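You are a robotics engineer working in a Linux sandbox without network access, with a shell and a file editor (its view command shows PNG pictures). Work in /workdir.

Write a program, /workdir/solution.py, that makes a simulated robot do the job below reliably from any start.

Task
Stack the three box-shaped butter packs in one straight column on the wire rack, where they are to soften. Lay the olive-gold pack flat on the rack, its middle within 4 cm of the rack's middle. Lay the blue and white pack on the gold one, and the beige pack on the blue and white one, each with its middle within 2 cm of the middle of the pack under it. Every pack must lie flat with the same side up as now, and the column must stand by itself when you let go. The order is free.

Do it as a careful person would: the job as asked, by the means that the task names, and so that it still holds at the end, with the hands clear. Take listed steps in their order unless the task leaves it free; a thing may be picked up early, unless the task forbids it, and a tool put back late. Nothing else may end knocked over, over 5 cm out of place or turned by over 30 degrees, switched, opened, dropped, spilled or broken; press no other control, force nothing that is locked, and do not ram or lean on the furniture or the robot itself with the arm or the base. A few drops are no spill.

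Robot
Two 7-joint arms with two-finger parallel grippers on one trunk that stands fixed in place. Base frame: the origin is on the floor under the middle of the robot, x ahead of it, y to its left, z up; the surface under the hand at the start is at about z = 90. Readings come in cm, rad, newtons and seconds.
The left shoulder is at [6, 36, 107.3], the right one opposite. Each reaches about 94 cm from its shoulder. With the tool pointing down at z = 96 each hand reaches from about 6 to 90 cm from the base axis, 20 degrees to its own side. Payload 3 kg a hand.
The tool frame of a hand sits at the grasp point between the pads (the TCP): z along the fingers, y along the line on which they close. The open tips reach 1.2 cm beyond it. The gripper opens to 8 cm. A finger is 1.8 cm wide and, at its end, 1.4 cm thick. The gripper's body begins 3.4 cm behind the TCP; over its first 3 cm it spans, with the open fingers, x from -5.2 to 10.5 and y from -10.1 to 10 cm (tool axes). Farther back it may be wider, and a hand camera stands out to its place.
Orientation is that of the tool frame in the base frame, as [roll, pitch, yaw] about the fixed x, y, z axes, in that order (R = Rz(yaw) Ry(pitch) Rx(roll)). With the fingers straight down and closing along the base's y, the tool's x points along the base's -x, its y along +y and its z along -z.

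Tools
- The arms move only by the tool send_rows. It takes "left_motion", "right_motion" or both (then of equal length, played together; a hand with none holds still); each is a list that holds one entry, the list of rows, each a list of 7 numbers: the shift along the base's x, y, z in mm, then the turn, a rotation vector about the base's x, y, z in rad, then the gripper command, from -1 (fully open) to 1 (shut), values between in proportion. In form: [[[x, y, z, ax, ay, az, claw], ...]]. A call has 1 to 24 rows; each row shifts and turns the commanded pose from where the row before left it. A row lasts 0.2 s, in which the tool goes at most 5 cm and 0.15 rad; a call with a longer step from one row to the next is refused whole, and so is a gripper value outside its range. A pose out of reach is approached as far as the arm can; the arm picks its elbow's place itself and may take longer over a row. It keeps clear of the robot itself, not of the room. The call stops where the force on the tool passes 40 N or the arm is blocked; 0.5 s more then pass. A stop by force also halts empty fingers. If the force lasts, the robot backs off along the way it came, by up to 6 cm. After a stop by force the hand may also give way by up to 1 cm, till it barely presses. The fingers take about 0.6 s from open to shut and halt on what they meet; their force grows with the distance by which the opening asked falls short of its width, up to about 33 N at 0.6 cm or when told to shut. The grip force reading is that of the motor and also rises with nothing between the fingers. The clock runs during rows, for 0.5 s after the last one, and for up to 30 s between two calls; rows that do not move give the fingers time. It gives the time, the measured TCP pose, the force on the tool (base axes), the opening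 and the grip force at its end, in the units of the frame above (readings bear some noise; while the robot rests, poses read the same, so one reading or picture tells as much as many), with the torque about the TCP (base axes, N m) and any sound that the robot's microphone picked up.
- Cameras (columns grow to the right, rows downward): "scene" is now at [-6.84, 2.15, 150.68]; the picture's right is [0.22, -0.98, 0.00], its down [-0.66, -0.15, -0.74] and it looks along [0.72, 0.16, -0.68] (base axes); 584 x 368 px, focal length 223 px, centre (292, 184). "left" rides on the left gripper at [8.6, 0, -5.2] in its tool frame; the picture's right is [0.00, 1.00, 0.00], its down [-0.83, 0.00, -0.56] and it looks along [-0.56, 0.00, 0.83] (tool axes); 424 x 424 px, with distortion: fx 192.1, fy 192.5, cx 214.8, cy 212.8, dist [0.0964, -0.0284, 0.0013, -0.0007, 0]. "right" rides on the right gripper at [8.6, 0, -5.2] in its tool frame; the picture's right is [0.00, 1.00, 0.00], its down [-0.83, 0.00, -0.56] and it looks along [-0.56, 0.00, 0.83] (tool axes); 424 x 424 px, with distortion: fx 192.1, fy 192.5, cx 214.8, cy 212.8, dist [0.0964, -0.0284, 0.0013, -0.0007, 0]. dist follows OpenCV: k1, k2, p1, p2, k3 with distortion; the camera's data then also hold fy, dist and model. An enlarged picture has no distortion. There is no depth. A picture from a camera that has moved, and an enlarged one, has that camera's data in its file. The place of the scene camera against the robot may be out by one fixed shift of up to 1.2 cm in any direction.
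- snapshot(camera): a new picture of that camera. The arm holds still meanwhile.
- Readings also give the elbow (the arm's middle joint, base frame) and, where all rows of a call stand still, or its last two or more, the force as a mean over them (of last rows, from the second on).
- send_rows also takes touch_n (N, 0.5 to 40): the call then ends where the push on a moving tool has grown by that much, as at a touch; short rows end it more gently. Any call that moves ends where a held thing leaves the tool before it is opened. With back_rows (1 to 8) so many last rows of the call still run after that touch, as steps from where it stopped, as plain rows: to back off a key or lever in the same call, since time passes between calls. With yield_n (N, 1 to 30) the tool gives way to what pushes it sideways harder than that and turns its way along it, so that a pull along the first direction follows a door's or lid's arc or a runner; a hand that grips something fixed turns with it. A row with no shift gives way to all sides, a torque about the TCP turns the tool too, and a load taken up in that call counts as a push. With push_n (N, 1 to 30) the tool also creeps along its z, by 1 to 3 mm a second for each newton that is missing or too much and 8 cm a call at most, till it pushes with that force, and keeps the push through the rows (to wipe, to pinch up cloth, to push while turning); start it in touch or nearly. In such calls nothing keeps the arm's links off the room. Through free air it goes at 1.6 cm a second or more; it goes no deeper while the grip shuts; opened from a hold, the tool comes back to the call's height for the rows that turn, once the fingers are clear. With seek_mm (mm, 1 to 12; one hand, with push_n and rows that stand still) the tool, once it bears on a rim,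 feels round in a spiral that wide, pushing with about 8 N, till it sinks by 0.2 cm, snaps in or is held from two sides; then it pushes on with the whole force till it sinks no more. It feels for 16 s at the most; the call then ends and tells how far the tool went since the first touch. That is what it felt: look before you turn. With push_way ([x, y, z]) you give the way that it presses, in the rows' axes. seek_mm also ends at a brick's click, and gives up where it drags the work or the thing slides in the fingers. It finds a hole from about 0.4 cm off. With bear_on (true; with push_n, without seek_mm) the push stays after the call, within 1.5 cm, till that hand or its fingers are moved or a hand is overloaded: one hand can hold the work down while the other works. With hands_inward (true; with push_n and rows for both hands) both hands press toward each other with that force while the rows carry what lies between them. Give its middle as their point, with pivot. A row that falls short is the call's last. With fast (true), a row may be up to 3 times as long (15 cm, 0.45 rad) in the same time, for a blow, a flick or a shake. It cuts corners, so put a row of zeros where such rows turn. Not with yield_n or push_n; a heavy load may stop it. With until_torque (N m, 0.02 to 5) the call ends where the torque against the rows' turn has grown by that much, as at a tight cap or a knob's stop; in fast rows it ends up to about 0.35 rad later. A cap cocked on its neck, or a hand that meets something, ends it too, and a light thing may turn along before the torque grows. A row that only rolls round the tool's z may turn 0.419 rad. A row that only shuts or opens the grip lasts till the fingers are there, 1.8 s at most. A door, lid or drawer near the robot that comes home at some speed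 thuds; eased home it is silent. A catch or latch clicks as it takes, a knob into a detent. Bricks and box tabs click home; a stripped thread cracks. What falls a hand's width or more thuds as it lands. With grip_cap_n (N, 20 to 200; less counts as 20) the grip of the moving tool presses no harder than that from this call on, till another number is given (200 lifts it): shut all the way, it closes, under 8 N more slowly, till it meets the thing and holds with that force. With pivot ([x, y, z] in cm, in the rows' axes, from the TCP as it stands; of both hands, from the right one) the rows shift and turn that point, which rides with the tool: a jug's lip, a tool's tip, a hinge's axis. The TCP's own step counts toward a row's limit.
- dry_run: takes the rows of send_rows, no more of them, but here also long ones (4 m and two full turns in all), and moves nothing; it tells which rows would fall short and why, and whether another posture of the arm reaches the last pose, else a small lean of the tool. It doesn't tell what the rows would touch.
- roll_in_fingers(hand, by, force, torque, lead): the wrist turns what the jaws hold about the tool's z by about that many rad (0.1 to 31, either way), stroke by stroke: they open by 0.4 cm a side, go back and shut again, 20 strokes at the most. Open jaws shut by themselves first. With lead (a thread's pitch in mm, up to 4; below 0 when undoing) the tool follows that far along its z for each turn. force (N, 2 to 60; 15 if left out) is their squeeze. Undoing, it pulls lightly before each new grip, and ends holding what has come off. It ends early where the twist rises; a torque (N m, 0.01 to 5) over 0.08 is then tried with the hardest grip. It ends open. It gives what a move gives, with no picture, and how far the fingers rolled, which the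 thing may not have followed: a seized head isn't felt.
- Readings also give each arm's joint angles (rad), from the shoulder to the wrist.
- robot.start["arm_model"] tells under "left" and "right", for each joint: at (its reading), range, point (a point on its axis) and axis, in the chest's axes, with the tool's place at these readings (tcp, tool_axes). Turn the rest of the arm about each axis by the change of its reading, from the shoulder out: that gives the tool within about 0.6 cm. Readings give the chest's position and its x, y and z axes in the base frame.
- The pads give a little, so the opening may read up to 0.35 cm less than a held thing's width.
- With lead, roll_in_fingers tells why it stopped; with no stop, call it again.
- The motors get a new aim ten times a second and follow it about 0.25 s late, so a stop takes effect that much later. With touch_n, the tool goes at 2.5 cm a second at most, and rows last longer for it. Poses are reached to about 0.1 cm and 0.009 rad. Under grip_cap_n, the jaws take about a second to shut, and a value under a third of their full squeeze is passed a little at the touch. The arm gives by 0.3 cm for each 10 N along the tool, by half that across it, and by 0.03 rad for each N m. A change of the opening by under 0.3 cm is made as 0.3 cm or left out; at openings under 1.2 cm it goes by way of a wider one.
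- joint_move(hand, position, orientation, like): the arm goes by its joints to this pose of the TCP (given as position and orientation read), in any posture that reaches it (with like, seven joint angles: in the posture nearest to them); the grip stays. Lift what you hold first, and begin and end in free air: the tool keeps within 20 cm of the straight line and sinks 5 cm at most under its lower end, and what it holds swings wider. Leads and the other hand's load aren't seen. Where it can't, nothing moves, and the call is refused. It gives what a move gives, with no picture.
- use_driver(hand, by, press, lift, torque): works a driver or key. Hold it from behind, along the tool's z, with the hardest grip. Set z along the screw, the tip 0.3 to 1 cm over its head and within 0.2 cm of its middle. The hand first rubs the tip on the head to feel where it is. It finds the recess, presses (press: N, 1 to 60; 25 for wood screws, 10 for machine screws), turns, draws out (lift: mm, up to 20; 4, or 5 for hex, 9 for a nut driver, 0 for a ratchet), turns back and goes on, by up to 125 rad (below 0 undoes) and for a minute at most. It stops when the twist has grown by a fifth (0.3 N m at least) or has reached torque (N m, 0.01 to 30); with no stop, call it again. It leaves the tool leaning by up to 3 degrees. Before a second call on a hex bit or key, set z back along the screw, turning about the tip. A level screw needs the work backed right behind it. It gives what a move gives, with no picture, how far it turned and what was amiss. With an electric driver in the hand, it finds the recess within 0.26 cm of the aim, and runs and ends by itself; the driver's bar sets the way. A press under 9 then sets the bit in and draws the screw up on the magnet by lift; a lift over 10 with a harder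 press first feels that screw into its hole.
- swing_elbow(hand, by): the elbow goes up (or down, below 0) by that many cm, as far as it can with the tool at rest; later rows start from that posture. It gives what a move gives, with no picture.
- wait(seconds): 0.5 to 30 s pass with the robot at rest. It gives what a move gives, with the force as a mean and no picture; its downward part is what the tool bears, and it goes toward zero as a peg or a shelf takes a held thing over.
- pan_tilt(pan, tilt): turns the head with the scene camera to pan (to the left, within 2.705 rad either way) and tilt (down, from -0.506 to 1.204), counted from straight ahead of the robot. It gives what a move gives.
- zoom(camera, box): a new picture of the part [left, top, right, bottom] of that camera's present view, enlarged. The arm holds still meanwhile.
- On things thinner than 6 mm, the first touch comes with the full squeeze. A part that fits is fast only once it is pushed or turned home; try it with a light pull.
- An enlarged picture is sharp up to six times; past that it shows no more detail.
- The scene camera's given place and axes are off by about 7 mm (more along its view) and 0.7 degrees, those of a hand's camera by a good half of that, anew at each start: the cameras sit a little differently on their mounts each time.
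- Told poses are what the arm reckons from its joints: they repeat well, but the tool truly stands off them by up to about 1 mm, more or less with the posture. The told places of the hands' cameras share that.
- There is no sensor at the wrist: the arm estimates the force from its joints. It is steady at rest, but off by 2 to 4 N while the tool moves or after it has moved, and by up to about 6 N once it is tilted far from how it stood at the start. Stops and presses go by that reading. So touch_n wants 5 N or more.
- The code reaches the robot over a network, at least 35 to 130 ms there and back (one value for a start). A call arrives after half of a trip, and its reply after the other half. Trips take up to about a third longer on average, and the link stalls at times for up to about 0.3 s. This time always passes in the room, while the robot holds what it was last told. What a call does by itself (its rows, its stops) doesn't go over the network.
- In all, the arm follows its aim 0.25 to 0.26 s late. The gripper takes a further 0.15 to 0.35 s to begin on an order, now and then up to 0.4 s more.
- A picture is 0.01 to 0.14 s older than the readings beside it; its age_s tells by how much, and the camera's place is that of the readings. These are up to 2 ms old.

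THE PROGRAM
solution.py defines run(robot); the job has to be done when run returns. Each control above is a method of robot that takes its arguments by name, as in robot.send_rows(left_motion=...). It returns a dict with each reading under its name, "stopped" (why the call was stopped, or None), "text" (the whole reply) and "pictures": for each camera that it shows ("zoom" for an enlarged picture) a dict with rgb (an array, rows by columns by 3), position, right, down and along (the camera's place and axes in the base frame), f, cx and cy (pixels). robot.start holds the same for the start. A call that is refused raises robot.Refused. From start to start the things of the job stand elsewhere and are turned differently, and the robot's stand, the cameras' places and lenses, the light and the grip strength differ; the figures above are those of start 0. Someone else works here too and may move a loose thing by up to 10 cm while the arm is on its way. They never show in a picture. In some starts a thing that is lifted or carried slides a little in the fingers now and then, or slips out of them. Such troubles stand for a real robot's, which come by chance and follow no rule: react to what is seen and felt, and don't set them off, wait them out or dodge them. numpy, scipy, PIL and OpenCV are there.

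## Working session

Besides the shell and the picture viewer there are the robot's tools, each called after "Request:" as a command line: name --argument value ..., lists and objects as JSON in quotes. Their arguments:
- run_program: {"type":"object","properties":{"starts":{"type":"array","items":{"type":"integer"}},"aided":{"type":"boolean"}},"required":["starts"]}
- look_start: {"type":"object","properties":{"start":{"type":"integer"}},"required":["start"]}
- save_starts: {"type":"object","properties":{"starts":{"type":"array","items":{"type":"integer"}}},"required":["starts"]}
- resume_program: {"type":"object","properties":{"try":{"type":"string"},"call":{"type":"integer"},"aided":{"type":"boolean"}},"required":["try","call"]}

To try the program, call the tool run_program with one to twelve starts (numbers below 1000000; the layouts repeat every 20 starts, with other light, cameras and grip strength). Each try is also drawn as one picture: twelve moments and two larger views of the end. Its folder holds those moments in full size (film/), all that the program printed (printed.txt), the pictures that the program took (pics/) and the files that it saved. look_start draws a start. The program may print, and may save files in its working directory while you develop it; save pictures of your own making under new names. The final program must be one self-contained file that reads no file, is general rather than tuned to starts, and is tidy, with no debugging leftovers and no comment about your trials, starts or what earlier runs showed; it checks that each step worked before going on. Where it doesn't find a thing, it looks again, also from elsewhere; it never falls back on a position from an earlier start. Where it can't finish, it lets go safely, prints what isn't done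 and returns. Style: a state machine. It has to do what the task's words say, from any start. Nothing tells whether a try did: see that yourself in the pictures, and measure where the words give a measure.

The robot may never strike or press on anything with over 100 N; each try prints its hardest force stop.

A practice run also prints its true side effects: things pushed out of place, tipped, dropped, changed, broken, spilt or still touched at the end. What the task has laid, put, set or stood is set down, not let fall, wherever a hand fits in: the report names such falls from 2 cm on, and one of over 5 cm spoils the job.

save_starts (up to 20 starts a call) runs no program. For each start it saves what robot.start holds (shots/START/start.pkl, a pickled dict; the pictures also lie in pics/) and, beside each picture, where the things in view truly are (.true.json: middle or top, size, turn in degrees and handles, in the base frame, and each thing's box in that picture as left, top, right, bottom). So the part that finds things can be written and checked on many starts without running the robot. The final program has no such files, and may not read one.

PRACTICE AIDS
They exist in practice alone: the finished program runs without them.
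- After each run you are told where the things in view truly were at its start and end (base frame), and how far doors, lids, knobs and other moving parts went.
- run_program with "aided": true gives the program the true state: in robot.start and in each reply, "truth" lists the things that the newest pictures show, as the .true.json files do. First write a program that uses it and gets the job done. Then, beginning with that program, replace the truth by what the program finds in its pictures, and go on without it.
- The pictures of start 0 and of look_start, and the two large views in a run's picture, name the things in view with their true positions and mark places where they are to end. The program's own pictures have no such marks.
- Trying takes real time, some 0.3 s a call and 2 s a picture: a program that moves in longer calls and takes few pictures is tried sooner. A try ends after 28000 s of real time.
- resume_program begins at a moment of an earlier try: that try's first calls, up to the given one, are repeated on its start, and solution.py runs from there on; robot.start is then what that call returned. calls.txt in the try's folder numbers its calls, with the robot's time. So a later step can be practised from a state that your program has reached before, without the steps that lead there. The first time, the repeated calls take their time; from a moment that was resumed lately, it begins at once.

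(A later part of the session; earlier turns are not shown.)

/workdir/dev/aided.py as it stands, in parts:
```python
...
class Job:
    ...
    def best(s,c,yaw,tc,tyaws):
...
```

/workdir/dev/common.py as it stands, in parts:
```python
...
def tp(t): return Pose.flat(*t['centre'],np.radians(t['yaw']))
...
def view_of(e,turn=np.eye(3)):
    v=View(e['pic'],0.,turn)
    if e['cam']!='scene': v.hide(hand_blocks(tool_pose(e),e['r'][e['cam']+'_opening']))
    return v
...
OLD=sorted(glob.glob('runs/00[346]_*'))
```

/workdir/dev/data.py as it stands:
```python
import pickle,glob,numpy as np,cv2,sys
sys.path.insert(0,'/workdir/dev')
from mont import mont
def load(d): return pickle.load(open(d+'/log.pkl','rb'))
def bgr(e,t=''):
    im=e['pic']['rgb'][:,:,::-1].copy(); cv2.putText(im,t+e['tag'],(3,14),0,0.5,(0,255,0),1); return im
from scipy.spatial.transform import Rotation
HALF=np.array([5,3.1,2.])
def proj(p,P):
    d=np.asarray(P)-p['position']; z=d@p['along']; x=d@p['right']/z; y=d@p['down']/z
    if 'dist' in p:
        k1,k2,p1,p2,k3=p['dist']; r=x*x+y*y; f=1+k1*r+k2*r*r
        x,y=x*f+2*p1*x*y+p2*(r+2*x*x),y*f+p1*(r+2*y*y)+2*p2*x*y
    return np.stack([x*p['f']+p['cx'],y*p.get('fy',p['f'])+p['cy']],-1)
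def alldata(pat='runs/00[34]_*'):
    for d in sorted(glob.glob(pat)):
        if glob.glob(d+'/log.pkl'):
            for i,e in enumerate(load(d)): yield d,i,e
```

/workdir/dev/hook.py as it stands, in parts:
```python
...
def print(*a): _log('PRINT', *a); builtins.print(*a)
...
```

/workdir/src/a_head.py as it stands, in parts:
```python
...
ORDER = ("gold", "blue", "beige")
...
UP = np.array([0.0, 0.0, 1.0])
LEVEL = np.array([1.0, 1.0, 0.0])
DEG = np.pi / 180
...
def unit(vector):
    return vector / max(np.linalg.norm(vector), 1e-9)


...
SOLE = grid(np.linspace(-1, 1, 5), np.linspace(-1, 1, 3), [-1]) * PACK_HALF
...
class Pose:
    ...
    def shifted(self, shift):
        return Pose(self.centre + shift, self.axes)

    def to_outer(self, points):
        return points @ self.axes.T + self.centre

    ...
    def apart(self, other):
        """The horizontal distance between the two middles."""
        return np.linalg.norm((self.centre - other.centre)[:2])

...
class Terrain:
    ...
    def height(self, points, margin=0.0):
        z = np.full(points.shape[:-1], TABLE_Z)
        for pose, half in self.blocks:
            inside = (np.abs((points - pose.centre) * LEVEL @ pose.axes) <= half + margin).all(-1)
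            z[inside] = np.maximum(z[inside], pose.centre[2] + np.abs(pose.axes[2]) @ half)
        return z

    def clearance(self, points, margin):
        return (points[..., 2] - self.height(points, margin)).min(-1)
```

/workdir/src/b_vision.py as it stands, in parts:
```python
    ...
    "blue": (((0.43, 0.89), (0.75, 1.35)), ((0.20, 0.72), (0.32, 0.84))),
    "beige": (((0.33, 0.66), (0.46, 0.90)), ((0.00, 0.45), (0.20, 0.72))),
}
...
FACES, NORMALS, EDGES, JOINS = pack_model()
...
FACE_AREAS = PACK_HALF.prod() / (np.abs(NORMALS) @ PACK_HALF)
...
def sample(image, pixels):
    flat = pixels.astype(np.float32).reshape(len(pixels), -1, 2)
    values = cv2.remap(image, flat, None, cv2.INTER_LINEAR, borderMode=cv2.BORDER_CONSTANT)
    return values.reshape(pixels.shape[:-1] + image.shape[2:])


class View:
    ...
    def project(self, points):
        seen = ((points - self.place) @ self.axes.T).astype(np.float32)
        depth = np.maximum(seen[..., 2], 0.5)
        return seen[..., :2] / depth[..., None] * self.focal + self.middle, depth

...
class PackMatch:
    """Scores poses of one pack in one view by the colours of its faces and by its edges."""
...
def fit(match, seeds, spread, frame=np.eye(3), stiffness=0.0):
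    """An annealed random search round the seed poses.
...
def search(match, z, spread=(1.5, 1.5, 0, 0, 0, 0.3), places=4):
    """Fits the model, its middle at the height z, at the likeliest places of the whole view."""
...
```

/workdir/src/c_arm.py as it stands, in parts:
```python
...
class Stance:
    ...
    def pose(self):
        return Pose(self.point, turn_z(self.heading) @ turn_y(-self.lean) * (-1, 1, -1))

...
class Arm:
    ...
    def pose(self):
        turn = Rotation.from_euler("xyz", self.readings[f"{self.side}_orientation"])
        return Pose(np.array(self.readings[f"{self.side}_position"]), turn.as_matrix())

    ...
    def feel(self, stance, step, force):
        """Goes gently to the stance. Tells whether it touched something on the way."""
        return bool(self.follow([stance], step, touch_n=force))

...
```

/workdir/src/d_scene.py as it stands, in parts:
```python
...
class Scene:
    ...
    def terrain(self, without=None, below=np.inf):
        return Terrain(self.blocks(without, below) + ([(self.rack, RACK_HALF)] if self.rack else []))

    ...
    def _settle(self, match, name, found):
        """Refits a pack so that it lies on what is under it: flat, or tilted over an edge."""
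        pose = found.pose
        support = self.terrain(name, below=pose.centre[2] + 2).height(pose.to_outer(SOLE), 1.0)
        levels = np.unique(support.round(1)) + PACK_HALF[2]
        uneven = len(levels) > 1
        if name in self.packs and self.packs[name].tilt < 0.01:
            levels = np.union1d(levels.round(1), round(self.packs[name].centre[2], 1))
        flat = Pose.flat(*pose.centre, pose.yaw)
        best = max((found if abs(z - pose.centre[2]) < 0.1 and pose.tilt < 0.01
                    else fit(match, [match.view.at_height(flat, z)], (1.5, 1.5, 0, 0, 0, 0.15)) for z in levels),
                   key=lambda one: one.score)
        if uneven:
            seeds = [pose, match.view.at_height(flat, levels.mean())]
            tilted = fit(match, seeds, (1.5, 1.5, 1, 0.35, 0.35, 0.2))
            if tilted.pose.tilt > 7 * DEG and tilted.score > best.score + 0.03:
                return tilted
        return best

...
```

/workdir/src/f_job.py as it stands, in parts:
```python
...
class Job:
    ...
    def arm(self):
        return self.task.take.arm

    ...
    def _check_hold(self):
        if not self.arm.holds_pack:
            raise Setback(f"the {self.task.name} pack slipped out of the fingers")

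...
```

```bash
cd /workdir && cat src/e_plan.py src/f_job.py; cat dev/hook.py dev/build.sh
```

```text
# ------------------------------------------------------------------------------ planning

RELAY_COST = 1.5  # of setting a pack down on the way, so that it can be taken anew


@dataclass
class Hold:
    """One way for a hand to be at a pack."""
    arm: Arm
    pack: Pose
    stance: Stance
    cost: float


@dataclass
class Plan:
    """Taking a pack and releasing it elsewhere; with `slides`, pressing on it and sliding it there."""
    name: str
    take: Hold
    release: Hold
    onto: str = None
    slides: bool = False

    @property
    def cost(self):
        here, take, release = self.take.arm.stance, self.take.stance, self.release.stance
        way = np.linalg.norm(here.point - take.point) + np.linalg.norm(take.point - release.point)
        return self.take.cost + self.release.cost + 0.01 * way + 0.3 * take.turn_to(release) + 0.1 * here.turn_to(take)


def cheapest(options):
    return min(options, key=lambda option: option.cost, default=None)


class Planner:
    """Chooses the arm, the hand's heading and lean, and the place for the next pack."""

    def __init__(self, scene, arms):
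        self.scene, self.arms = scene, arms
        self.failures = []

    def plan(self, to_do):
        name, scene = to_do[0], self.scene
        in_way = scene.lying_on(name) + [other for other in to_do[1:] if other not in scene.missing
                                         and scene.packs[other].apart(scene.goal(name)) < 14]
        if in_way:
            name = max(in_way, key=lambda other: scene.packs[other].centre[2])
            return self.aside(name, self.grasps(scene.packs[name], scene.terrain(name))) or self.slide(name)
        return self.to_column(name) or self.slide(name)

    def _hold(self, arm, pack, stance, terrain, hand):
        """The hold with its cost, or None if the arm can't reach it or the hand has no room."""
        slack = min(arm.slack(stance), arm.slack(stance.backed(HOVER)))
        if slack < 0.1:
            return None
        body = np.array([stance.backed(by).pose.to_outer(hand) for by in (0, HOVER / 2, HOVER)])
        if terrain.clearance(body, 0.5).min() < 0.3:
            return None
        tight = terrain.clearance(body, 2.0).min() < 0.3
        failed = sum(hold.arm is arm and hold.stance.turn_to(stance) < 0.1 and hold.pack.apart(pack) < 1.5
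                     for hold in self.failures)
        return Hold(arm, pack, stance, stance.lean + max(0, 2 - slack) + tight + failed)

    def grasps(self, pack, terrain):
        """All ways to have the open fingers round the pack's width."""
        found = []
        for arm, turn, lean in itertools.product(self.arms, (0, np.pi), np.array([0, 10, 20]) * DEG):
            stance = Stance(pack.centre + (0.3 + 2 * lean) * UP, wrap(pack.yaw + turn), lean)
            higher = stance.shifted((1.4 - 0.3 - 2 * lean) * UP)
            found.append(self._hold(arm, pack, stance, terrain, OPEN_HAND)
                         or self._hold(arm, pack, higher, terrain, OPEN_HAND))
        return [hold for hold in found if hold]

    @staticmethod
    def transfer(name, takes, releases, onto=None):
        return cheapest(Plan(name, take, release, onto) for take in takes for release in releases
                        if take.arm is release.arm and abs(take.stance.lean - release.stance.lean) < 5.1 * DEG)

    def aside(self, name, takes):
        terrain = self.scene.terrain(name)
        releases = [hold for place in self.scene.spare_places(name) for hold in self.grasps(place, terrain)]
        return self.transfer(name, takes, releases)

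    def to_column(self, name):
        """Straight to the column, or to a place from which an arm can take it on."""
        scene, terrain = self.scene, self.scene.terrain(name)
        takes = self.grasps(scene.packs[name], terrain)
        goal = scene.goal(name) if scene.under(name) else self.column_foot()
        releases = self.grasps(goal, terrain)
        best = self.transfer(name, takes, releases, scene.under(name))
        cost = best.cost if best else np.inf
        for place in scene.spare_places(name) if cost > RELAY_COST + 1 else ():
            between = self.grasps(place, terrain)
            legs = self.transfer(name, takes, between), self.transfer(name, between, releases)
            if all(legs) and legs[0].cost + legs[1].cost + RELAY_COST < cost:
                best, cost = legs[0], legs[0].cost + legs[1].cost + RELAY_COST
        return best

    def column_foot(self):
        """The lowest pack's goal, turned so that the packs are brought there most easily."""
        scene, bare = self.scene, Terrain([])
        takes = {name: self.grasps(pose, bare) for name, pose in scene.packs.items()}

        def effort(foot):
            total = 0.0
            for name in takes:
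                releases = self.grasps(foot.shifted(ORDER.index(name) * 2 * PACK_HALF[2] * UP), bare)
                direct = self.transfer(name, takes[name], releases)
                by_relay = cheapest(releases).cost + RELAY_COST + 2 if releases else 20
                total += min(direct.cost, by_relay) if direct else by_relay
            return total

        middle = scene.goal(ORDER[0]).centre
        return min((Pose.flat(*middle, yaw) for yaw in np.arange(0, 180, 10) * DEG), key=effort)

    def slide(self, name):
        """Sliding a pack that is too far off or hemmed in to where it can be gripped."""
        pack, terrain = self.scene.packs[name], self.scene.terrain(name)
        known = [self.scene.rack, *self.scene.first_seen.values()]
        plans = []
        for direction, length in itertools.product(np.arange(0, 360, 30) * DEG, (4, 8)):
            shift = turn_z(direction)[:, 0] * length
            end = pack.shifted(shift)
            swept = np.array([pack.shifted(share * shift).to_outer(SOLE) for share in (0.4, 0.7, 1)])
            grasp = cheapest(self.grasps(end, terrain))
            astray = min(map(end.apart, known)) > max(min(map(pack.apart, known)), 8)
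            if not grasp or astray or terrain.height(swept).max() > pack.centre[2] - 1:
                continue
            for arm, turn, lean in itertools.product(self.arms, np.arange(-90, 91, 45), (0, 15, 25, 32, 38)):
                stance = Stance(pack.centre + (PACK_HALF[2] + 1.2) * UP + 1.5 * unit(shift),
                                arm.bearing(pack.centre) + turn * DEG, lean * DEG)
                take = self._hold(arm, pack, stance, terrain, SHUT_HAND)
                release = take and self._hold(arm, end, stance.shifted(shift), terrain, SHUT_HAND)
                if release:
                    release.cost += 2 * grasp.cost
                    plans.append(Plan(name, take, release, slides=True))
        return cheapest(plans)


# ------------------------------------------------------------------------- state machine

class State(Enum):
    SURVEY = auto()
    CALIBRATE = auto()
    SEARCH = auto()
    PLAN = auto()
    APPROACH = auto()
    SLIDE = auto()
    GRASP = auto()
    CARRY = auto()
    ALIGN = auto()
    SET_DOWN = auto()
    RECOVER = auto()
    FINISH = auto()
    END = auto()


MAX_STEPS, MAX_SETBACKS = 200, 15


def in_fingers(tool, pack):
    """The pack's pose in the tool's frame, with the pads lying flat on its sides."""
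    held = tool.inverse() @ pack
    return Pose(held.centre * (1, 0, 1), Stance(UP, 0, level_lean(held)).pose.axes.T)


def level_lean(held):
    """The hand's lean at which a held pack is level."""
    return np.arctan2(-held.axes[0, 2], -held.axes[2, 2])


class Job:
    """Each state is a method of the same name, which gives the next state."""

    def __init__(self, robot):
        self.robot = robot
        self.arms = [Arm(robot, side) for side in ("left", "right")]
        self.head = Head(robot)
        self.scene = Scene()
        self.planner = Planner(self.scene, self.arms)
        self.task = None
        self.held = None  # the gripped pack's pose in the tool's frame
        self.calibrated = False

    def run(self):
        state, setbacks = State.SURVEY, 0
        for step in itertools.count():
            if state is State.END:
                return
            if step > MAX_STEPS or setbacks > MAX_SETBACKS:
                state = State.FINISH
            try:
                state = getattr(self, state.name.lower())()
            except (Setback, self.robot.Refused) as reason:
                print(f"{state.name.lower()}: {reason}")
                setbacks += 1
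                state = State.RECOVER

    @property
    def arm(self):
        return self.task.take.arm

    def survey(self):
        for arm in self.arms:
            arm.park(self.scene.terrain())
        self.scene.update(self.head.look(WORK_AREA), ("rack", *ORDER))
        if self.scene.missing:
            return State.SEARCH
        return State.PLAN if self.calibrated else State.CALIBRATE

    def calibrate(self):
        """Measures the packs with the nearest hand's camera, and corrects the head camera by them."""
        scene, seen = self.scene, dict(self.scene.packs)
        middle = np.median([pose.centre for pose in seen.values()], axis=0)
        arm = min(self.arms, key=lambda arm: np.linalg.norm(arm.shoulder - middle))
        self.calibrated = True
        scene.update(arm.look_over(middle, scene.terrain()), ORDER)
        self.head.correct((seen[name], scene.packs[name]) for name in ORDER if name not in scene.missing)
        scene.first_seen.clear()
        return State.SURVEY

    def search(self):
        for view in self._other_views():
            self.scene.update(view, set(self.scene.missing))
            if not self.scene.missing:
                break
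        return State.PLAN

    def _other_views(self):
        for arm in self.arms:
            for x, y in ((55, 20), (55, 0), (75, 12)):
                yield arm.look_over(np.array([x, np.sign(arm.shoulder[1]) * y, TABLE_Z]), self.scene.terrain())
            arm.park(self.scene.terrain())
        for area in SIDE_AREAS:
            yield self.head.look(area)

    def plan(self):
        to_do = self.scene.to_do()
        if not to_do or self.scene.missing & {"rack", to_do[0]}:
            return State.FINISH
        self.task = self.planner.plan(to_do)
        return State.APPROACH if self.task else State.FINISH

    def approach(self):
        """Hovers over the pack, and goes on only if it lies where the plan expects it."""
        scene, name, take = self.scene, self.task.name, self.task.take
        for arm in self.arms:
            if arm is not take.arm:
                arm.park(scene.terrain())
        self.arm.travel(take.stance.backed(HOVER), scene.terrain())
        scene.update(self.arm.look(), [name])
        if name in scene.missing:
            raise Setback(f"the {name} pack is no longer there")
        pack = scene.packs[name]
        if np.linalg.norm(pack.centre - take.pack.centre) > 0.6 or pack.askew(take.pack) > 4 * DEG:
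            return State.PLAN
        take.stance = take.stance.shifted(pack.centre - take.pack.centre)
        take.stance.heading += wrap(pack.yaw - take.pack.yaw, np.pi)
        return State.SLIDE if self.task.slides else State.GRASP

    def slide(self):
        arm, name, stance = self.arm, self.task.name, self.task.take.stance
        print(f"Sliding the {name} pack to where it can be gripped.")
        arm.grip(SHUT)
        if not arm.feel(stance.shifted(-UP), 0.4, 5) or arm.pose.centre[2] > stance.point[2] + 1.5:
            raise Setback(f"the top of the {name} pack was not felt")
        shift = self.task.release.pack.centre - self.task.take.pack.centre
        arm.follow([arm.stance.shifted(shift)], 0.6, push_n=6, push_way=[0, 0, -1])
        self.scene.packs[name] = self.task.release.pack
        arm.move([arm.stance.backed(HOVER)])
        arm.grip(OPEN)
        return State.SURVEY

    def grasp(self):
        arm, name = self.arm, self.task.name
        pack = self.scene.packs[name]
        if arm.feel(self.task.take.stance, 0.5, 8):
            raise Setback(f"the fingers met something on their way round the {name} pack")
        view = arm.look()
        found = fit(PackMatch(view, name), [pack], (1.5, 1, 1, 0, 0, 0.04), turn_z(arm.stance.heading),
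                    np.array([0, 0, 0.01, 0, 0, 1]))
        depth_error = view.axes[2] * (pack.centre[2] - found.pose.centre[2]) / view.axes[2, 2]
        seen = found.pose.shifted(depth_error)
        if found.quality < FAIR_FIT or seen.apart(pack) > 1.0:
            raise Setback(f"the {name} pack is not squarely between the fingers")
        arm.grip(SHUT)
        if not arm.holds_pack:
            raise Setback(f"the fingers did not close on the {name} pack")
        if pack.tilt < 7 * DEG:
            arm.camera_shift = arm.camera_shift + depth_error @ arm.pose.axes
        self.held = in_fingers(arm.pose, seen)
        return State.CARRY

    def _release_stance(self):
        """Where the hand has to be for the pack, as it sits in the fingers, to lie at its goal."""
        release = self.task.release
        heading = release.stance.heading + wrap(release.pack.yaw - release.stance.heading, np.pi)
        stance = Stance(release.pack.centre, heading, level_lean(self.held))
        return stance.shifted(-stance.pose.axes @ self.held.centre)

    def _check_hold(self):
        if not self.arm.holds_pack:
            raise Setback(f"the {self.task.name} pack slipped out of the fingers")

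    def carry(self):
        self.arm.travel(self._release_stance().shifted(CARRY_GAP * UP), self.scene.terrain(self.task.name), self.held)
        self._check_hold()
        return State.ALIGN

    def align(self):
        """Measures the pack in the fingers and the pack under it in one picture."""
        arm, task = self.arm, self.task
        view, frame = arm.look(), turn_z(arm.stance.heading)
        self._check_hold()
        found = fit(PackMatch(view, task.name), [arm.pose @ self.held], (1.2, 0.4, 0.8, 0, 0.1, 0), frame,
                    np.array([0.005, 0.01, 0.02, 0, 1.5, 0]))
        if found.quality > FAIR_FIT:
            held = in_fingers(arm.pose, found.pose)
            turned = abs(level_lean(held) - level_lean(self.held)) > 4 * DEG
            self.held = held if turned else Pose(held.centre, self.held.axes)
        if task.onto:
            lower = fit(PackMatch(view, task.onto, [(found.pose, PACK_HALF)]), [self.scene.packs[task.onto]],
                        (2.5, 2.5, 0, 0, 0, 0.08), frame, np.array([0.002, 0.002, 0, 0, 0, 2]))
            if lower.quality < FAIR_FIT or lower.shown < 0.25:
                raise Setback(f"the {task.onto} pack is no longer under the hand")
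            sight_error = (arm.pose @ self.held).centre - found.pose.centre
            self.scene.packs[task.onto] = lower.pose.shifted(sight_error * LEVEL)
            task.release.pack = self.scene.goal(task.name)
        off = (self._release_stance().point - arm.pose.centre) * LEVEL
        return State.CARRY if np.linalg.norm(off) > 1.2 else State.SET_DOWN

    def set_down(self):
        arm, name, release = self.arm, self.task.name, self._release_stance()
        arm.move([release.shifted(1.5 * UP)], 1.5)
        for _ in range(2):
            touched = arm.feel(release.shifted(-1.3 * UP), 0.3, 6)
            self._check_hold()
            if touched and arm.pose.centre[2] < release.point[2] + 0.9:
                break
        else:
            raise Setback(f"the {name} pack did not meet its support at the right height")
        laid = Pose.flat(*(arm.pose @ self.held).centre[:2], self.task.release.pack.centre[2], arm.stance.heading)
        self.scene.packs[name] = laid
        print(f"The {name} pack is set down at x = {laid.centre[0]:.1f}, y = {laid.centre[1]:.1f}.")
        self._let_go(arm)
        return State.SURVEY

    def _let_go(self, arm):
        self.held = None
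        arm.grip(OPEN)
        arm.follow([arm.within_reach(arm.stance.backed(HOVER))], 2.5)

    def recover(self):
        """Frees the hand: a pack that it still holds is put aside, else it opens and backs off."""
        if self.task is None:
            return State.SURVEY
        arm, name = self.arm, self.task.name
        self.planner.failures.append(self.task.release if self.held else self.task.take)
        if self.held:
            pack = arm.pose @ self.held
            if arm.holds_pack:
                here = Hold(arm, pack, Stance(arm.pose.centre, arm.stance.heading, level_lean(self.held)), 0)
                aside = self.planner.aside(name, [here])
                self.task = aside or self.task
                return State.CARRY if aside else State.FINISH
            support = self.scene.terrain(name).height(pack.centre[None])[0]
            self.scene.packs[name] = Pose.flat(*pack.centre[:2], support + PACK_HALF[2], pack.yaw)
        self._let_go(arm)
        self.task = None
        return State.SURVEY

    def finish(self):
        """Leaves the hands empty and clear, and tells how far the job has come."""
        to_do = self.scene.to_do()
        try:
            for arm in self.arms:
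                if arm.holds_pack:
                    arm.feel(arm.stance.shifted((TABLE_Z + 1.5 - arm.pose.centre[2]) * UP), 0.4, 6)
                if arm.claw == SHUT:
                    self._let_go(arm)
                arm.park(self.scene.terrain())
        except (Setback, self.robot.Refused) as reason:
            print(f"The hands could not be drawn clear: {reason}")
        if self.scene.missing:
            print(f"Not found: {', '.join(sorted(self.scene.missing))}.")
        print(f"Not done, still to be stacked: {', '.join(to_do)}." if to_do else "The column stands on the rack.")
        return State.END


def run(robot):
    Job(robot).run()


# ---- development logging (not part of the final program)
import time, traceback, pickle, builtins
_f = open('log.txt', 'w')
def _log(*a): builtins.print(*a, file=_f, flush=True)
def print(*a): _log('PRINT', *a); builtins.print(*a)
def _p(p): return 'None' if p is None else f'({p.centre[0]:.1f},{p.centre[1]:.1f},{p.centre[2]:.1f} y{p.yaw/DEG:.0f} t{p.tilt/DEG:.0f})'
def _s(s): return f'[{s.point[0]:.1f},{s.point[1]:.1f},{s.point[2]:.1f} h{s.heading/DEG:.0f} l{s.lean/DEG:.0f}]'
PICS = []
CTX = {'state': 'init'}
_view_init = View.__init__
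def _vi(self, picture, shift=0.0, turn=np.eye(3)):
    _view_init(self, picture, shift, turn); PICS.append(dict(tag=CTX['state'], pic=picture, shift=shift, turn=turn, scene=pickle.dumps({k: (p.centre, p.axes) for k, p in {**CTX['job'].scene.packs, 'rack': CTX['job'].scene.rack}.items() if p}) if 'job' in CTX else None, truth=CTX.get('truth'), r={a.side: {k: v for k, v in a.readings.items() if k.startswith(a.side)} for a in CTX['job'].arms} if 'job' in CTX else None)); _log('   pic', len(PICS) - 1)
View.__init__ = _vi
_fit = fit
def fit(match, seeds, spread, *a, **k):
    f = _fit(match, seeds, spread, *a, **k)
    _log(f'     fit {getattr(match, "name", "rack")} n{len(seeds)} {_p(f.pose)} s{f.score:.2f} q{f.quality:.2f} v{f.shown:.2f}'); return f
_pm = PackMatch.__init__
def _pmi(self, view, name, blocks=()): _pm(self, view, name, blocks); self.name = name
PackMatch.__init__ = _pmi
def _wrap(n):
    m = getattr(Job, n)
    def w(self):
        CTX['state'], CTX['job'] = n, self; t = time.process_time()
        _log(f"{max(a.readings['clock'] for a in self.arms):6.1f} {n.upper()}")
        r = m(self)
        if n in ('survey', 'calibrate', 'search', 'approach'): _log('   ', {k: _p(p) for k, p in self.scene.packs.items()}, 'rack', _p(self.scene.rack), 'turn', (Rotation.from_matrix(self.head.turn).as_rotvec() / DEG).round(1), 'missing', self.scene.missing)
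        if n == 'plan' and self.task: T = self.task; _log('   ', T.name, T.take.arm.side, _s(T.take.stance), '->', _s(T.release.stance), 'onto', T.onto, 'slides', T.slides, f'cost {T.cost:.2f}')
        if n in ('grasp', 'align'): _log('    held', self.held.centre.round(2), round(level_lean(self.held) / DEG, 1), 'cam', self.arm.camera_shift.round(2), 'goal', _p(self.task.release.pack))
        if time.process_time() - t > 3: _log(f'    cpu {time.process_time() - t:.1f}')
        return r
    setattr(Job, n, w)
for _n in State:
    if _n is not State.END: _wrap(_n.name.lower())
_send = Arm._send
def _snd(self, rows, **o):
    r = _send(self, rows, **o); R = self.readings
    if r or o: _log('    send', _s(self.stance), o, str(r)[:110], 'F', R[self.side + '_ft_force'], 'op', self.opening)
    if 'truth' in R: _log('      truth', [(t['centre'], t['yaw'], t['tilt']) for t in R['truth'] if t['name'] in ('butter pack', 'cooling rack') and 'centre' in t]); CTX['truth'] = R['truth']
    return r
Arm._send = _snd
_run = run
def run(robot):
    try: _run(robot)
    except Exception: print(traceback.format_exc())
    finally: pickle.dump(PICS, open('log.pkl', 'wb'))
#!/bin/sh
# usage: dev/build.sh [extra files appended after the program]
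cd /workdir && cat src/a_head.py src/b_vision.py src/c_arm.py src/d_scene.py src/e_plan.py src/f_job.py "$@" > solution.py && python3 -c "import ast;ast.parse(open('solution.py').read())" && wc -l solution.py
```

```bash
cd /workdir && ls runs | tail -12 && grep -v "fit " runs/008_start18/log.txt | tail -90 | cut -c1-260; cat dev/common.py; cat dev/t_false.py dev/t_find.py
```

```text
006_start18
006_start19
006_start20
006_start27
007_start0
007_start8
008_start11
008_start14
008_start18
008_start2
008_start6
008_start7
 111.9 PLAN
    beige left [76.1,2.3,92.6 h-89 l10] -> [60.5,21.6,102.4 h-90 l10] onto blue slides False cost 1.28
 111.9 APPROACH
   pic 19
    {'gold': '(61.1,21.5,93.8 y-91 t0)', 'blue': '(60.5,21.6,97.8 y-90 t0)', 'beige': '(76.0,1.9,92.0 y91 t0)'} rack (61.6,21.6,90.9 y-1 t0) turn [ 0.2 -1.3  0.4] missing set()
 117.1 GRASP
    send [76.0,1.9,92.6 h-89 l10] {'touch_n': 8} None F [0.0, -3.5, 0.2] op 8.0
   pic 20
    held [ 0.11 -0.    0.61] 10.3 cam [ 0.44  0.   -0.65] goal (60.5,21.6,101.8 y-90 t0)
 123.6 CARRY
 128.2 ALIGN
   pic 21
    held [-0.02 -0.    0.7 ] 10.3 cam [ 0.44  0.   -0.65] goal (61.4,21.4,101.8 y-91 t0)
 128.2 SET_DOWN
    send [61.4,21.5,102.4 h-91 l10] {'touch_n': 6} stopped in row 8 (left hand): the force on the tool changed by as much as was asked; the commanded pose now li F [1.0, 1.0, -1.8] op 6.19
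PRINT The beige pack is set down at x = 61.4, y = 21.4.
 134.7 SURVEY
   pic 22
    {'gold': '(60.6,21.6,93.8 y90 t0)', 'blue': '(62.7,25.6,97.8 y24 t0)', 'beige': '(61.7,22.6,101.6 y-79 t59)'} rack (61.9,21.6,90.9 y-2 t0) turn [ 0.2 -1.3  0.4] missing set()
    cpu 6.4
 138.6 PLAN
    beige left [61.7,22.6,101.9 h-79 l0] -> [57.0,0.0,92.3 h-90 l0] onto None slides False cost 0.69
 138.6 APPROACH
   pic 23
    {'gold': '(60.6,21.6,93.8 y90 t0)', 'blue': '(62.7,25.6,97.8 y24 t0)', 'beige': '(61.1,21.5,101.8 y-91 t0)'} rack (61.9,21.6,90.9 y-2 t0) turn [ 0.2 -1.3  0.4] missing set()
 148.7 PLAN
    beige left [61.1,21.5,102.4 h-91 l10] -> [57.0,0.0,92.6 h-90 l10] onto None slides False cost 0.71
 148.7 APPROACH
   pic 24
    {'gold': '(60.6,21.6,93.8 y90 t0)', 'blue': '(62.7,25.6,97.8 y24 t0)', 'beige': '(61.1,21.6,101.8 y-92 t0)'} rack (61.9,21.6,90.9 y-2 t0) turn [ 0.2 -1.3  0.4] missing set()
 151.4 GRASP
    send [61.2,21.6,102.4 h-92 l10] {'touch_n': 8} None F [1.1, -1.6, -1.5] op 8.0
   pic 25
    held [-0.04  0.    0.69] 10.1 cam [ 0.5   0.   -0.74] goal (57.0,-0.0,92.0 y90 t0)
 158.2 CARRY
 162.1 ALIGN
   pic 26
    held [ 0.05 -0.    0.68] 10.1 cam [ 0.5   0.   -0.74] goal (57.0,-0.0,92.0 y90 t0)
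 162.1 SET_DOWN
    send [57.0,0.1,93.5 h-90 l10] {'touch_n': 6} stopped in row 5 (left hand): the force on the tool changed by as much as was asked; the commanded pose now li F [1.0, -1.7, -1.2] op 6.19
PRINT The beige pack is set down at x = 57.0, y = 0.0.
 167.5 SURVEY
   pic 27
    {'gold': '(60.9,21.4,93.8 y90 t0)', 'blue': '(60.9,21.7,97.8 y90 t0)', 'beige': '(56.7,0.3,92.0 y-90 t0)'} rack (61.6,21.4,90.9 y-1 t0) turn [ 0.2 -1.3  0.4] missing set()
    cpu 5.7
 171.3 PLAN
    beige left [56.7,0.3,92.6 h-90 l10] -> [60.9,21.7,102.4 h-90 l10] onto blue slides False cost 1.19
 171.3 APPROACH
   pic 28
    {'gold': '(60.9,21.4,93.8 y90 t0)', 'blue': '(60.9,21.7,97.8 y90 t0)', 'beige': '(56.7,0.0,92.0 y-91 t0)'} rack (61.6,21.4,90.9 y-1 t0) turn [ 0.2 -1.3  0.4] missing set()
 181.0 GRASP
    send [56.7,0.1,92.6 h-91 l10] {'touch_n': 8} None F [1.8, -2.5, 0.5] op 8.0
   pic 29
    held [0.09 0.   0.63] 10.0 cam [ 0.6  -0.   -0.88] goal (60.9,21.7,101.8 y90 t0)
 187.6 CARRY
    send [56.8,0.9,99.0 h-91 l10] {} stopped in row 4 (left hand): the held thing left the tool; the commanded pose is now the measured one F [-0.7, -2.3, -0.7] op 1.79
PRINT carry: stopped in row 4 (left hand): the held thing left the tool; the commanded pose is now the measured one
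 189.0 RECOVER
 192.2 SURVEY
   pic 30
    {'gold': '(60.9,21.4,93.8 y89 t0)', 'blue': '(60.9,21.7,97.8 y90 t0)', 'beige': '(56.3,0.3,92.0 y-91 t0)'} rack (61.6,21.4,90.9 y-1 t0) turn [ 0.2 -1.3  0.4] missing set()
 196.0 PLAN
    beige left [56.3,0.3,93.0 h-91 l20] -> [60.9,21.7,102.8 h-90 l20] onto blue slides False cost 1.54
 196.0 APPROACH
   pic 31
    {'gold': '(60.9,21.4,93.8 y89 t0)', 'blue': '(60.9,21.7,97.8 y90 t0)', 'beige': '(56.3,0.2,92.0 y-91 t0)'} rack (61.6,21.4,90.9 y-1 t0) turn [ 0.2 -1.3  0.4] missing set()
 200.8 GRASP
    send [56.4,0.2,93.0 h-91 l20] {'touch_n': 8} None F [-0.6, -0.2, -0.8] op 7.96
   pic 32
    held [-0.01  0.    0.92] 20.2 cam [ 0.42 -0.   -0.62] goal (60.9,21.7,101.8 y90 t0)
 208.8 CARRY
 213.1 ALIGN
   pic 33
    held [-0.01 -0.    0.77] 20.2 cam [ 0.42 -0.   -0.62] goal (61.5,21.4,101.8 y89 t0)
 213.1 SET_DOWN
    send [61.5,21.6,102.7 h-91 l20] {'touch_n': 6} stopped in row 7 (left hand): the force on the tool changed by as much as was asked; the commanded pose now li F [0.3, -2.2, -2.4] op 6.19
PRINT The beige pack is set down at x = 61.5, y = 21.4.
 219.3 SURVEY
   pic 34
    {'gold': '(60.5,21.6,93.8 y89 t0)', 'blue': '(65.7,23.1,93.8 y89 t0)', 'beige': '(61.1,22.5,102.0 y-83 t60)'} rack (61.9,21.6,90.9 y-2 t0) turn [ 0.2 -1.3  0.4] missing set()
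    cpu 7.5
 223.1 PLAN
    beige left [61.1,22.5,102.3 h-83 l0] -> [57.0,0.0,92.3 h-90 l0] onto None slides False cost 0.67
 223.1 APPROACH
   pic 35
    {'gold': '(60.5,21.6,93.8 y89 t0)', 'blue': '(65.7,23.1,93.8 y89 t0)', 'beige': '(59.2,11.2,91.6 y93 t42)'} rack (61.9,21.6,90.9 y-2 t0) turn [ 0.2 -1.3  0.4] missing set()
    cpu 3.7
 234.5 PLAN
 234.5 FINISH
PRINT Not done, still to be stacked: blue, beige.
from data import *
import time,multiprocessing as mp
cv2.setNumThreads(1)
exec(''.join(open(f'src/{f}.py').read() for f in('a_head','b_vision','c_arm','d_scene','e_plan','f_job')))
np.set_printoptions(suppress=True,linewidth=200,precision=2)
def tp(t): return Pose.flat(*t['centre'],np.radians(t['yaw']))
def tool_pose(e):
    s=e['cam']; return Pose(np.array(e['r'][s+'_position']),Rotation.from_euler('xyz',e['r'][s+'_orientation']).as_matrix())
def hand_blocks(tool,opening):
    parts=[((0,0,-6),(3.2,11,2.6))]
    for side in(-1,1):
        parts+=[((0,side*(opening/2+1.0),-0.3),(1.1,1.0,1.6)),((0,side*(opening/2+3),-2.4),(1.1,2.6,1.0))]
    return [(tool@Pose(np.array(c,float),np.eye(3)),np.array(h,float)) for c,h in parts]
def view_of(e,turn=np.eye(3)):
    v=View(e['pic'],0.,turn)
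    if e['cam']!='scene': v.hide(hand_blocks(tool_pose(e),e['r'][e['cam']+'_opening']))
    return v
def und(pic):
    rgb=np.ascontiguousarray(pic['rgb'])
    if 'dist' in pic:
        K=np.array([[pic['f'],0,pic['cx']],[0,pic['fy'],pic['cy']],[0,0,1]]); rgb=cv2.undistort(rgb,K,np.array(pic['dist'],float))
    return rgb[:,:,::-1].copy()
def draw(im,v,pose,half,col):
    C=grid([-1,1],[-1,1],[-1,1]); P=v.project(pose.to_outer(C*half))[0]
    for i in range(8):
        for j in range(i):
            if np.abs(C[i]-C[j]).sum()==2: cv2.line(im,tuple(np.round(P[i]*16).astype(int).tolist()),tuple(np.round(P[j]*16).astype(int).tolist()),col,1,cv2.LINE_AA,4)
def gray(a): return cv2.cvtColor((np.clip(a,0,1)*255).astype(np.uint8),cv2.COLOR_GRAY2BGR)
OLD=sorted(glob.glob('runs/00[346]_*'))
from common import *
def one(d):
  R=[]; n=0
  for i,e in enumerate(load(d)):
    tag=e['tag'].split()
    if i>0 and (tag[0]!='hover' or tag[1] in [r[3] for r in R if not r[2]]): continue
    v=view_of(e); T={k:tp(e['packs'][k]) for k in ORDER}
    for k in (ORDER if tag[0]=='survey' else tag[1:]):
        m=PackMatch(v,k); F=search(m,92,places=5); f=fit(m,[T[k]],(2.5,2.5,0,0,0,.05))
        bad=[g for g in F if g.pose.apart(T[k])>7]; b=max(bad,key=lambda g:g.score) if bad else None
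        hit=any(g.pose.apart(f.pose)<1 for g in F)
        R.append((d[5:],i,tag[0]=='survey',k,f.score,f.quality,b.score if b else 0,b.quality if b else 0,hit))
        if b and b.score>.64:
            im=und(e['pic']); draw(im,v,b.pose,PACK_HALF,(0,255,0)); c=v.project(b.pose.centre)[0].astype(int); im=np.pad(im,((60,60),(60,60),(0,0))); c=np.clip(c,0,[im.shape[1]-120,im.shape[0]-120]); im=cv2.resize(im[c[1]:c[1]+120,c[0]:c[0]+120],(240,240)); cv2.putText(im,f'{k} {b.score:.2f} {b.quality:.2f}',(3,14),0,.5,(0,255,0),1); R[-1]+=(im,)
  return R
if __name__=='__main__':
    R=sum(mp.Pool(2).map(one,OLD),[])
    for h in(1,0):
      for k in ORDER:
        A=np.array([r[4:9] for r in R if r[2]==h and r[3]==k],float); print('head' if h else 'hand',k,len(A),'true s',np.percentile(A[:,0],[0,10,50]),'q',np.percentile(A[:,1],[0,10,50]),'false s',np.percentile(A[:,2],[50,90,100]),'q',np.percentile(A[:,3],[50,90,100]),'hit',A[:,4].mean().round(2))
    ims=[r[9] for r in R if len(r)>9][:32]
    if ims: mont(ims,'dev/a.png',8,240)
from common import *
def one(d):
  R=[]; rng=np.random.default_rng(0); sc=Scene(); shift=np.zeros(3); prev=None
  def check(s,T,names,what,lim):
    for k in names:
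        P=s.rack if k=='rack' else s.packs.get(k)
        err=99 if k in s.missing else np.linalg.norm(P.centre-T[k].centre)
        R.append((d[5:],i,what,k,err,lim,None if P is None else ((P.centre-T[k].centre).round(1),round(P.tilt/DEG))))
  def prior(T):
    s=Scene(); s.rack=T['rack']; s.packs={k:T[k] for k in ORDER}; s.missing=set(); return s
  for i,e in enumerate(load(d)):
    T={k:tp(e['packs'][k]) for k in ORDER}; T['rack']=tp(e['rack']); tag=e['tag'].split()
    a=rng.uniform(0,6.3); off=np.array([np.cos(a),np.sin(a),0])*rng.uniform(5,10)
    if i==0:
        sc.update(view_of(e),('rack',*ORDER)); check(sc,T,T,'first',6); h=Head.__new__(Head); h.whole=view_of(e); h.turn=np.eye(3); h.correct((sc.packs[k],T[k]) for k in ORDER); shift=h.turn
    elif tag[0]=='survey':
        v=view_of(e,shift); s=prior(T); s.update(v,('rack',*ORDER)); check(s,T,T,'track',1.3)
        if rng.random()<.6: s=prior({k:p.shifted(off) for k,p in T.items()}); s.update(v,('rack',*ORDER)); check(s,T,T,'all moved',2)
    elif tag[0]=='hover':
        v=view_of(e); k=tag[1]; s=prior(T); s.packs[k]=T[k].shifted(off*.3); s.update(v,[k]); check(s,T,[k],'hover',1.2)
        if rng.random()<.4: s=prior(T); s.packs[k]=T[k].shifted(off); s.update(v,[k]); check(s,T,[k],'hover moved',1.2)
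  return R
if __name__=='__main__':
    R=sum(mp.Pool(2).map(one,OLD),[])
    for w in sorted({r[2] for r in R}): print(w,sum(r[2]==w for r in R),'bad',sum(r[2]==w and r[4]>r[5] for r in R))
    for r in R:
        if r[4]>r[5]: print(*r[:4],round(r[4],1),r[6])
```

```bash
cd /workdir && python3 - <<'E'
import re
def sub(f,a,b):
    s=open(f).read(); assert s.count(a)==1,(f,a,s.count(a)); open(f,'w').write(s.replace(a,b))
sub('src/b_vision.py','((0.00, 0.45), (0.20, 0.72))','((0.00, 0.45), (0.31, 0.79))')
sub('src/a_head.py','''        return (points[..., 2] - self.height(points, margin)).min(-1)
''','''        return (points[..., 2] - self.height(points, margin)).min(-1)

    def props_up(self, pack):
        """Whether a tilted pack could rest like this: borne on both sides of its middle."""
        sole = pack.to_outer(SOLE)
        downhill = (sole - pack.centre) * LEVEL @ pack.axes[:, 2]
        borne = downhill[sole[:, 2] - self.height(sole, 1.5) < 1.2]
        return pack.tilt < 55 * DEG and self.clearance(sole, -1.5) > -1.2 and borne.min(initial=0) < 0 < borne.max(initial=0)
''')
sub('src/d_scene.py','''        support = self.terrain(name, below=pose.centre[2] + 2).height(pose.to_outer(SOLE), 1.0)
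''','''        terrain = self.terrain(name, below=pose.centre[2] + 2)
        support = terrain.height(pose.to_outer(SOLE), 1.0)
''')
sub('src/d_scene.py','''if tilted.pose.tilt > 7 * DEG and tilted.score > best.score + 0.03:''','''if tilted.pose.tilt > 7 * DEG and tilted.score > best.score + 0.03 and terrain.props_up(tilted.pose):''')
sub('src/f_job.py','''        for _ in range(2):
            touched = arm.feel(release.shifted(-1.3 * UP), 0.3, 6)
            self._check_hold()
            if touched and arm.pose.centre[2] < release.point[2] + 0.9:
                break
        else:
''','''        for tolerance in (0.5, 0.5, 1.0):
            touched = arm.feel(release.shifted(-1.3 * UP), 0.3, 6)
            self._check_hold()
            if touched and arm.pose.centre[2] < release.point[2] + tolerance:
                break
        else:
''')
E
cat dev/data.py | head -40; cat dev/t_col.py | head -30; time OMP_NUM_THREADS=1 python3 dev/t_false.py
```

```text
import pickle,glob,numpy as np,cv2,sys
sys.path.insert(0,'/workdir/dev')
from mont import mont
def load(d): return pickle.load(open(d+'/log.pkl','rb'))
def bgr(e,t=''):
    im=e['pic']['rgb'][:,:,::-1].copy(); cv2.putText(im,t+e['tag'],(3,14),0,0.5,(0,255,0),1); return im
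from scipy.spatial.transform import Rotation
HALF=np.array([5,3.1,2.])
def proj(p,P):
    d=np.asarray(P)-p['position']; z=d@p['along']; x=d@p['right']/z; y=d@p['down']/z
    if 'dist' in p:
        k1,k2,p1,p2,k3=p['dist']; r=x*x+y*y; f=1+k1*r+k2*r*r
        x,y=x*f+2*p1*x*y+p2*(r+2*x*x),y*f+p1*(r+2*y*y)+2*p2*x*y
    return np.stack([x*p['f']+p['cx'],y*p.get('fy',p['f'])+p['cy']],-1)
def alldata(pat='runs/00[34]_*'):
    for d in sorted(glob.glob(pat)):
        if glob.glob(d+'/log.pkl'):
            for i,e in enumerate(load(d)): yield d,i,e
from common import *
def items():
    for d in OLD:
        L=load(d); e=[e for e in L if e['tag']=='survey'][-1]; yield d,e['pic'],{k:tp(e['packs'][k]) for k in ORDER}
    for d in sorted(glob.glob('runs/00[78]_*')):
        e=[e for e in load(d) if e['tag']=='survey'][-1]; yield d,e['pic'],{k:Pose(*v) for k,v in pickle.loads(e['scene']).items()}
ims=[]
for d,pic,T in items():
    v=View(pic); P=fit(PackMatch(v,'blue'),[T['blue']],(4,4,0,0,0,0)).pose if 0 else None
    G=fit(PackMatch(v,'gold',[]),[T['gold']],(4,3,0,0,0,0)).pose
    B=fit(PackMatch(v,'beige'),[T['beige']],(4,3,0,0,0,0)); P=B.pose
    fc=np.argmax([unit(v.place-P.centre)@P.axes@n for n in NORMALS[:4]])
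    px=v.project(P.to_outer(FACES[fc]))[0]; c=np.median(sample(v.colour,px[None])[0],0); rgb=np.median(sample(pic['rgb'],px[None])[0],0)
    if B.quality<.82:
        print(d,c,rgb,round(B.quality,2),round(P.yaw/DEG))
        im=und(pic); u=v.project(P.centre)[0].astype(int); im=np.pad(im,((60,60),(60,60),(0,0)))[u[1]+15:u[1]+135,u[0]:u[0]+120]; ims.append(cv2.resize(im,(300,300)))
mont(ims[:12],'dev/a.png',6,300)
head gold 22 true s [0.77 0.81 0.83] q [0.79 0.83 0.85] false s [0.5  0.52 0.55] q [0.52 0.54 0.57] hit 1.0
head blue 22 true s [0.88 0.89 0.91] q [0.9  0.91 0.92] false s [0.47 0.49 0.53] q [0.48 0.52 0.6 ] hit 1.0
head beige 22 true s [0.81 0.82 0.84] q [0.84 0.85 0.86] false s [0.7  0.72 0.74] q [0.73 0.75 0.75] hit 1.0
hand gold 22 true s [0.61 0.71 0.78] q [0.66 0.75 0.82] false s [0.37 0.47 0.55] q [0.33 0.54 0.62] hit 1.0
hand blue 22 true s [0.68 0.75 0.88] q [0.73 0.82 0.9 ] false s [0.47 0.49 0.5 ] q [0.54 0.73 0.76] hit 1.0
hand beige 22 true s [0.63 0.67 0.73] q [0.68 0.72 0.78] false s [0.48 0.49 0.51] q [0.55 0.58 0.62] hit 1.0
real	1m17.284s
user	2m18.425s
sys	0m1.518s
```

View /workdir/dev/a.png

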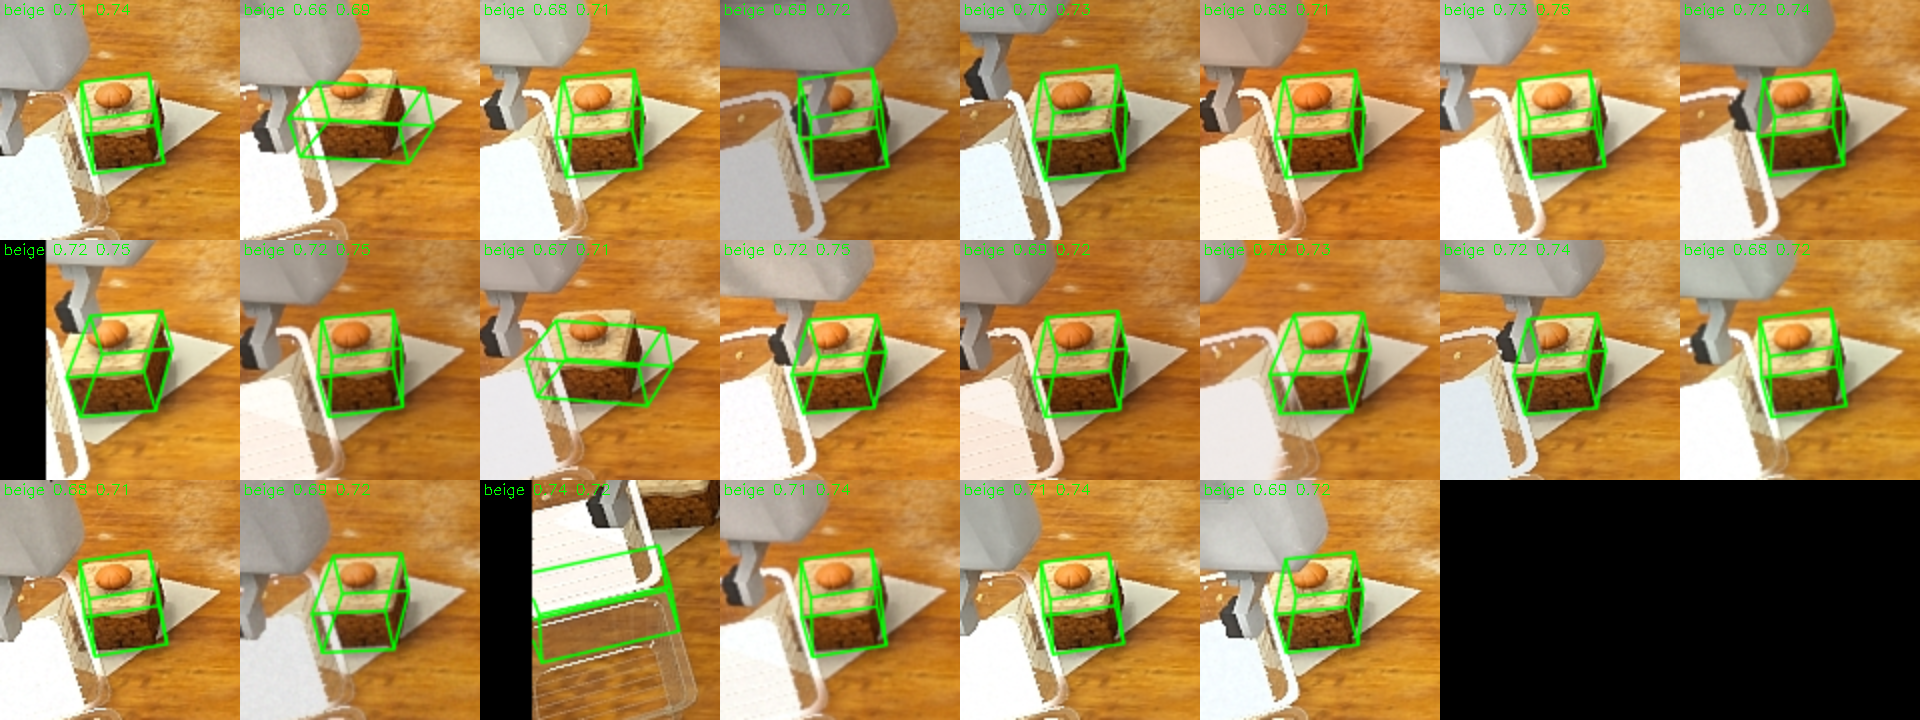

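```bash
cd /workdir && cat > dev/t_brown.py <<'E'
from common import *
def stats(v,P):
    to=unit(v.place-P.centre)@P.axes; fac=NORMALS[:4]@to; w=np.maximum(fac,0)*FACE_AREAS[:4]; fc=np.argmax(w)
    px=v.project(P.to_outer(FACES[fc]))[0]; c=np.median(sample(v.colour,px[None])[0],0); l=np.median(sample(v.contrast,px[None])[0][:,2])
    px=v.project(P.to_outer(FACES[5]))[0]; l2=np.median(sample(v.contrast,px[None])[0][:,2])
    return [*c,l-l2]
def one(d):
    e=load(d)[0]; v=view_of(e); T={k:tp(e['packs'][k]) for k in ORDER}; R={}
    for k in ORDER: R[k]=stats(v,fit(PackMatch(v,k),[T[k]],(2.5,2.5,0,0,0,.05)).pose)
    F=[g for g in search(PackMatch(v,'beige'),92,places=5) if g.pose.apart(T['beige'])>25]
    R['cake']=stats(v,F[0].pose); return R
if __name__=='__main__':
    R=mp.Pool(2).map(one,OLD)
    for k in R[0]: print(k); print(np.percentile([r[k] for r in R],[0,10,50,90,100],axis=0).T)
E
OMP_NUM_THREADS=1 python3 dev/t_brown.py
```

```text
gold
[[ 0.1   0.11  0.12  0.13  0.14]
 [ 0.1   0.1   0.11  0.13  0.13]
 [-0.39 -0.38 -0.34 -0.28 -0.27]]
blue
[[ 0.18  0.19  0.2   0.22  0.23]
 [ 0.7   0.72  0.74  0.77  0.78]
 [-0.2  -0.16 -0.09 -0.01  0.03]]
beige
[[ 0.01  0.01  0.03  0.05  0.08]
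 [ 0.46  0.46  0.51  0.55  0.6 ]
 [-0.49 -0.48 -0.42 -0.4  -0.33]]
cake
[[-0.07 -0.06 -0.04  0.06  0.09]
 [ 0.4   0.42  0.46  0.53  0.56]
 [-0.99 -0.93 -0.85 -0.71 -0.63]]
```

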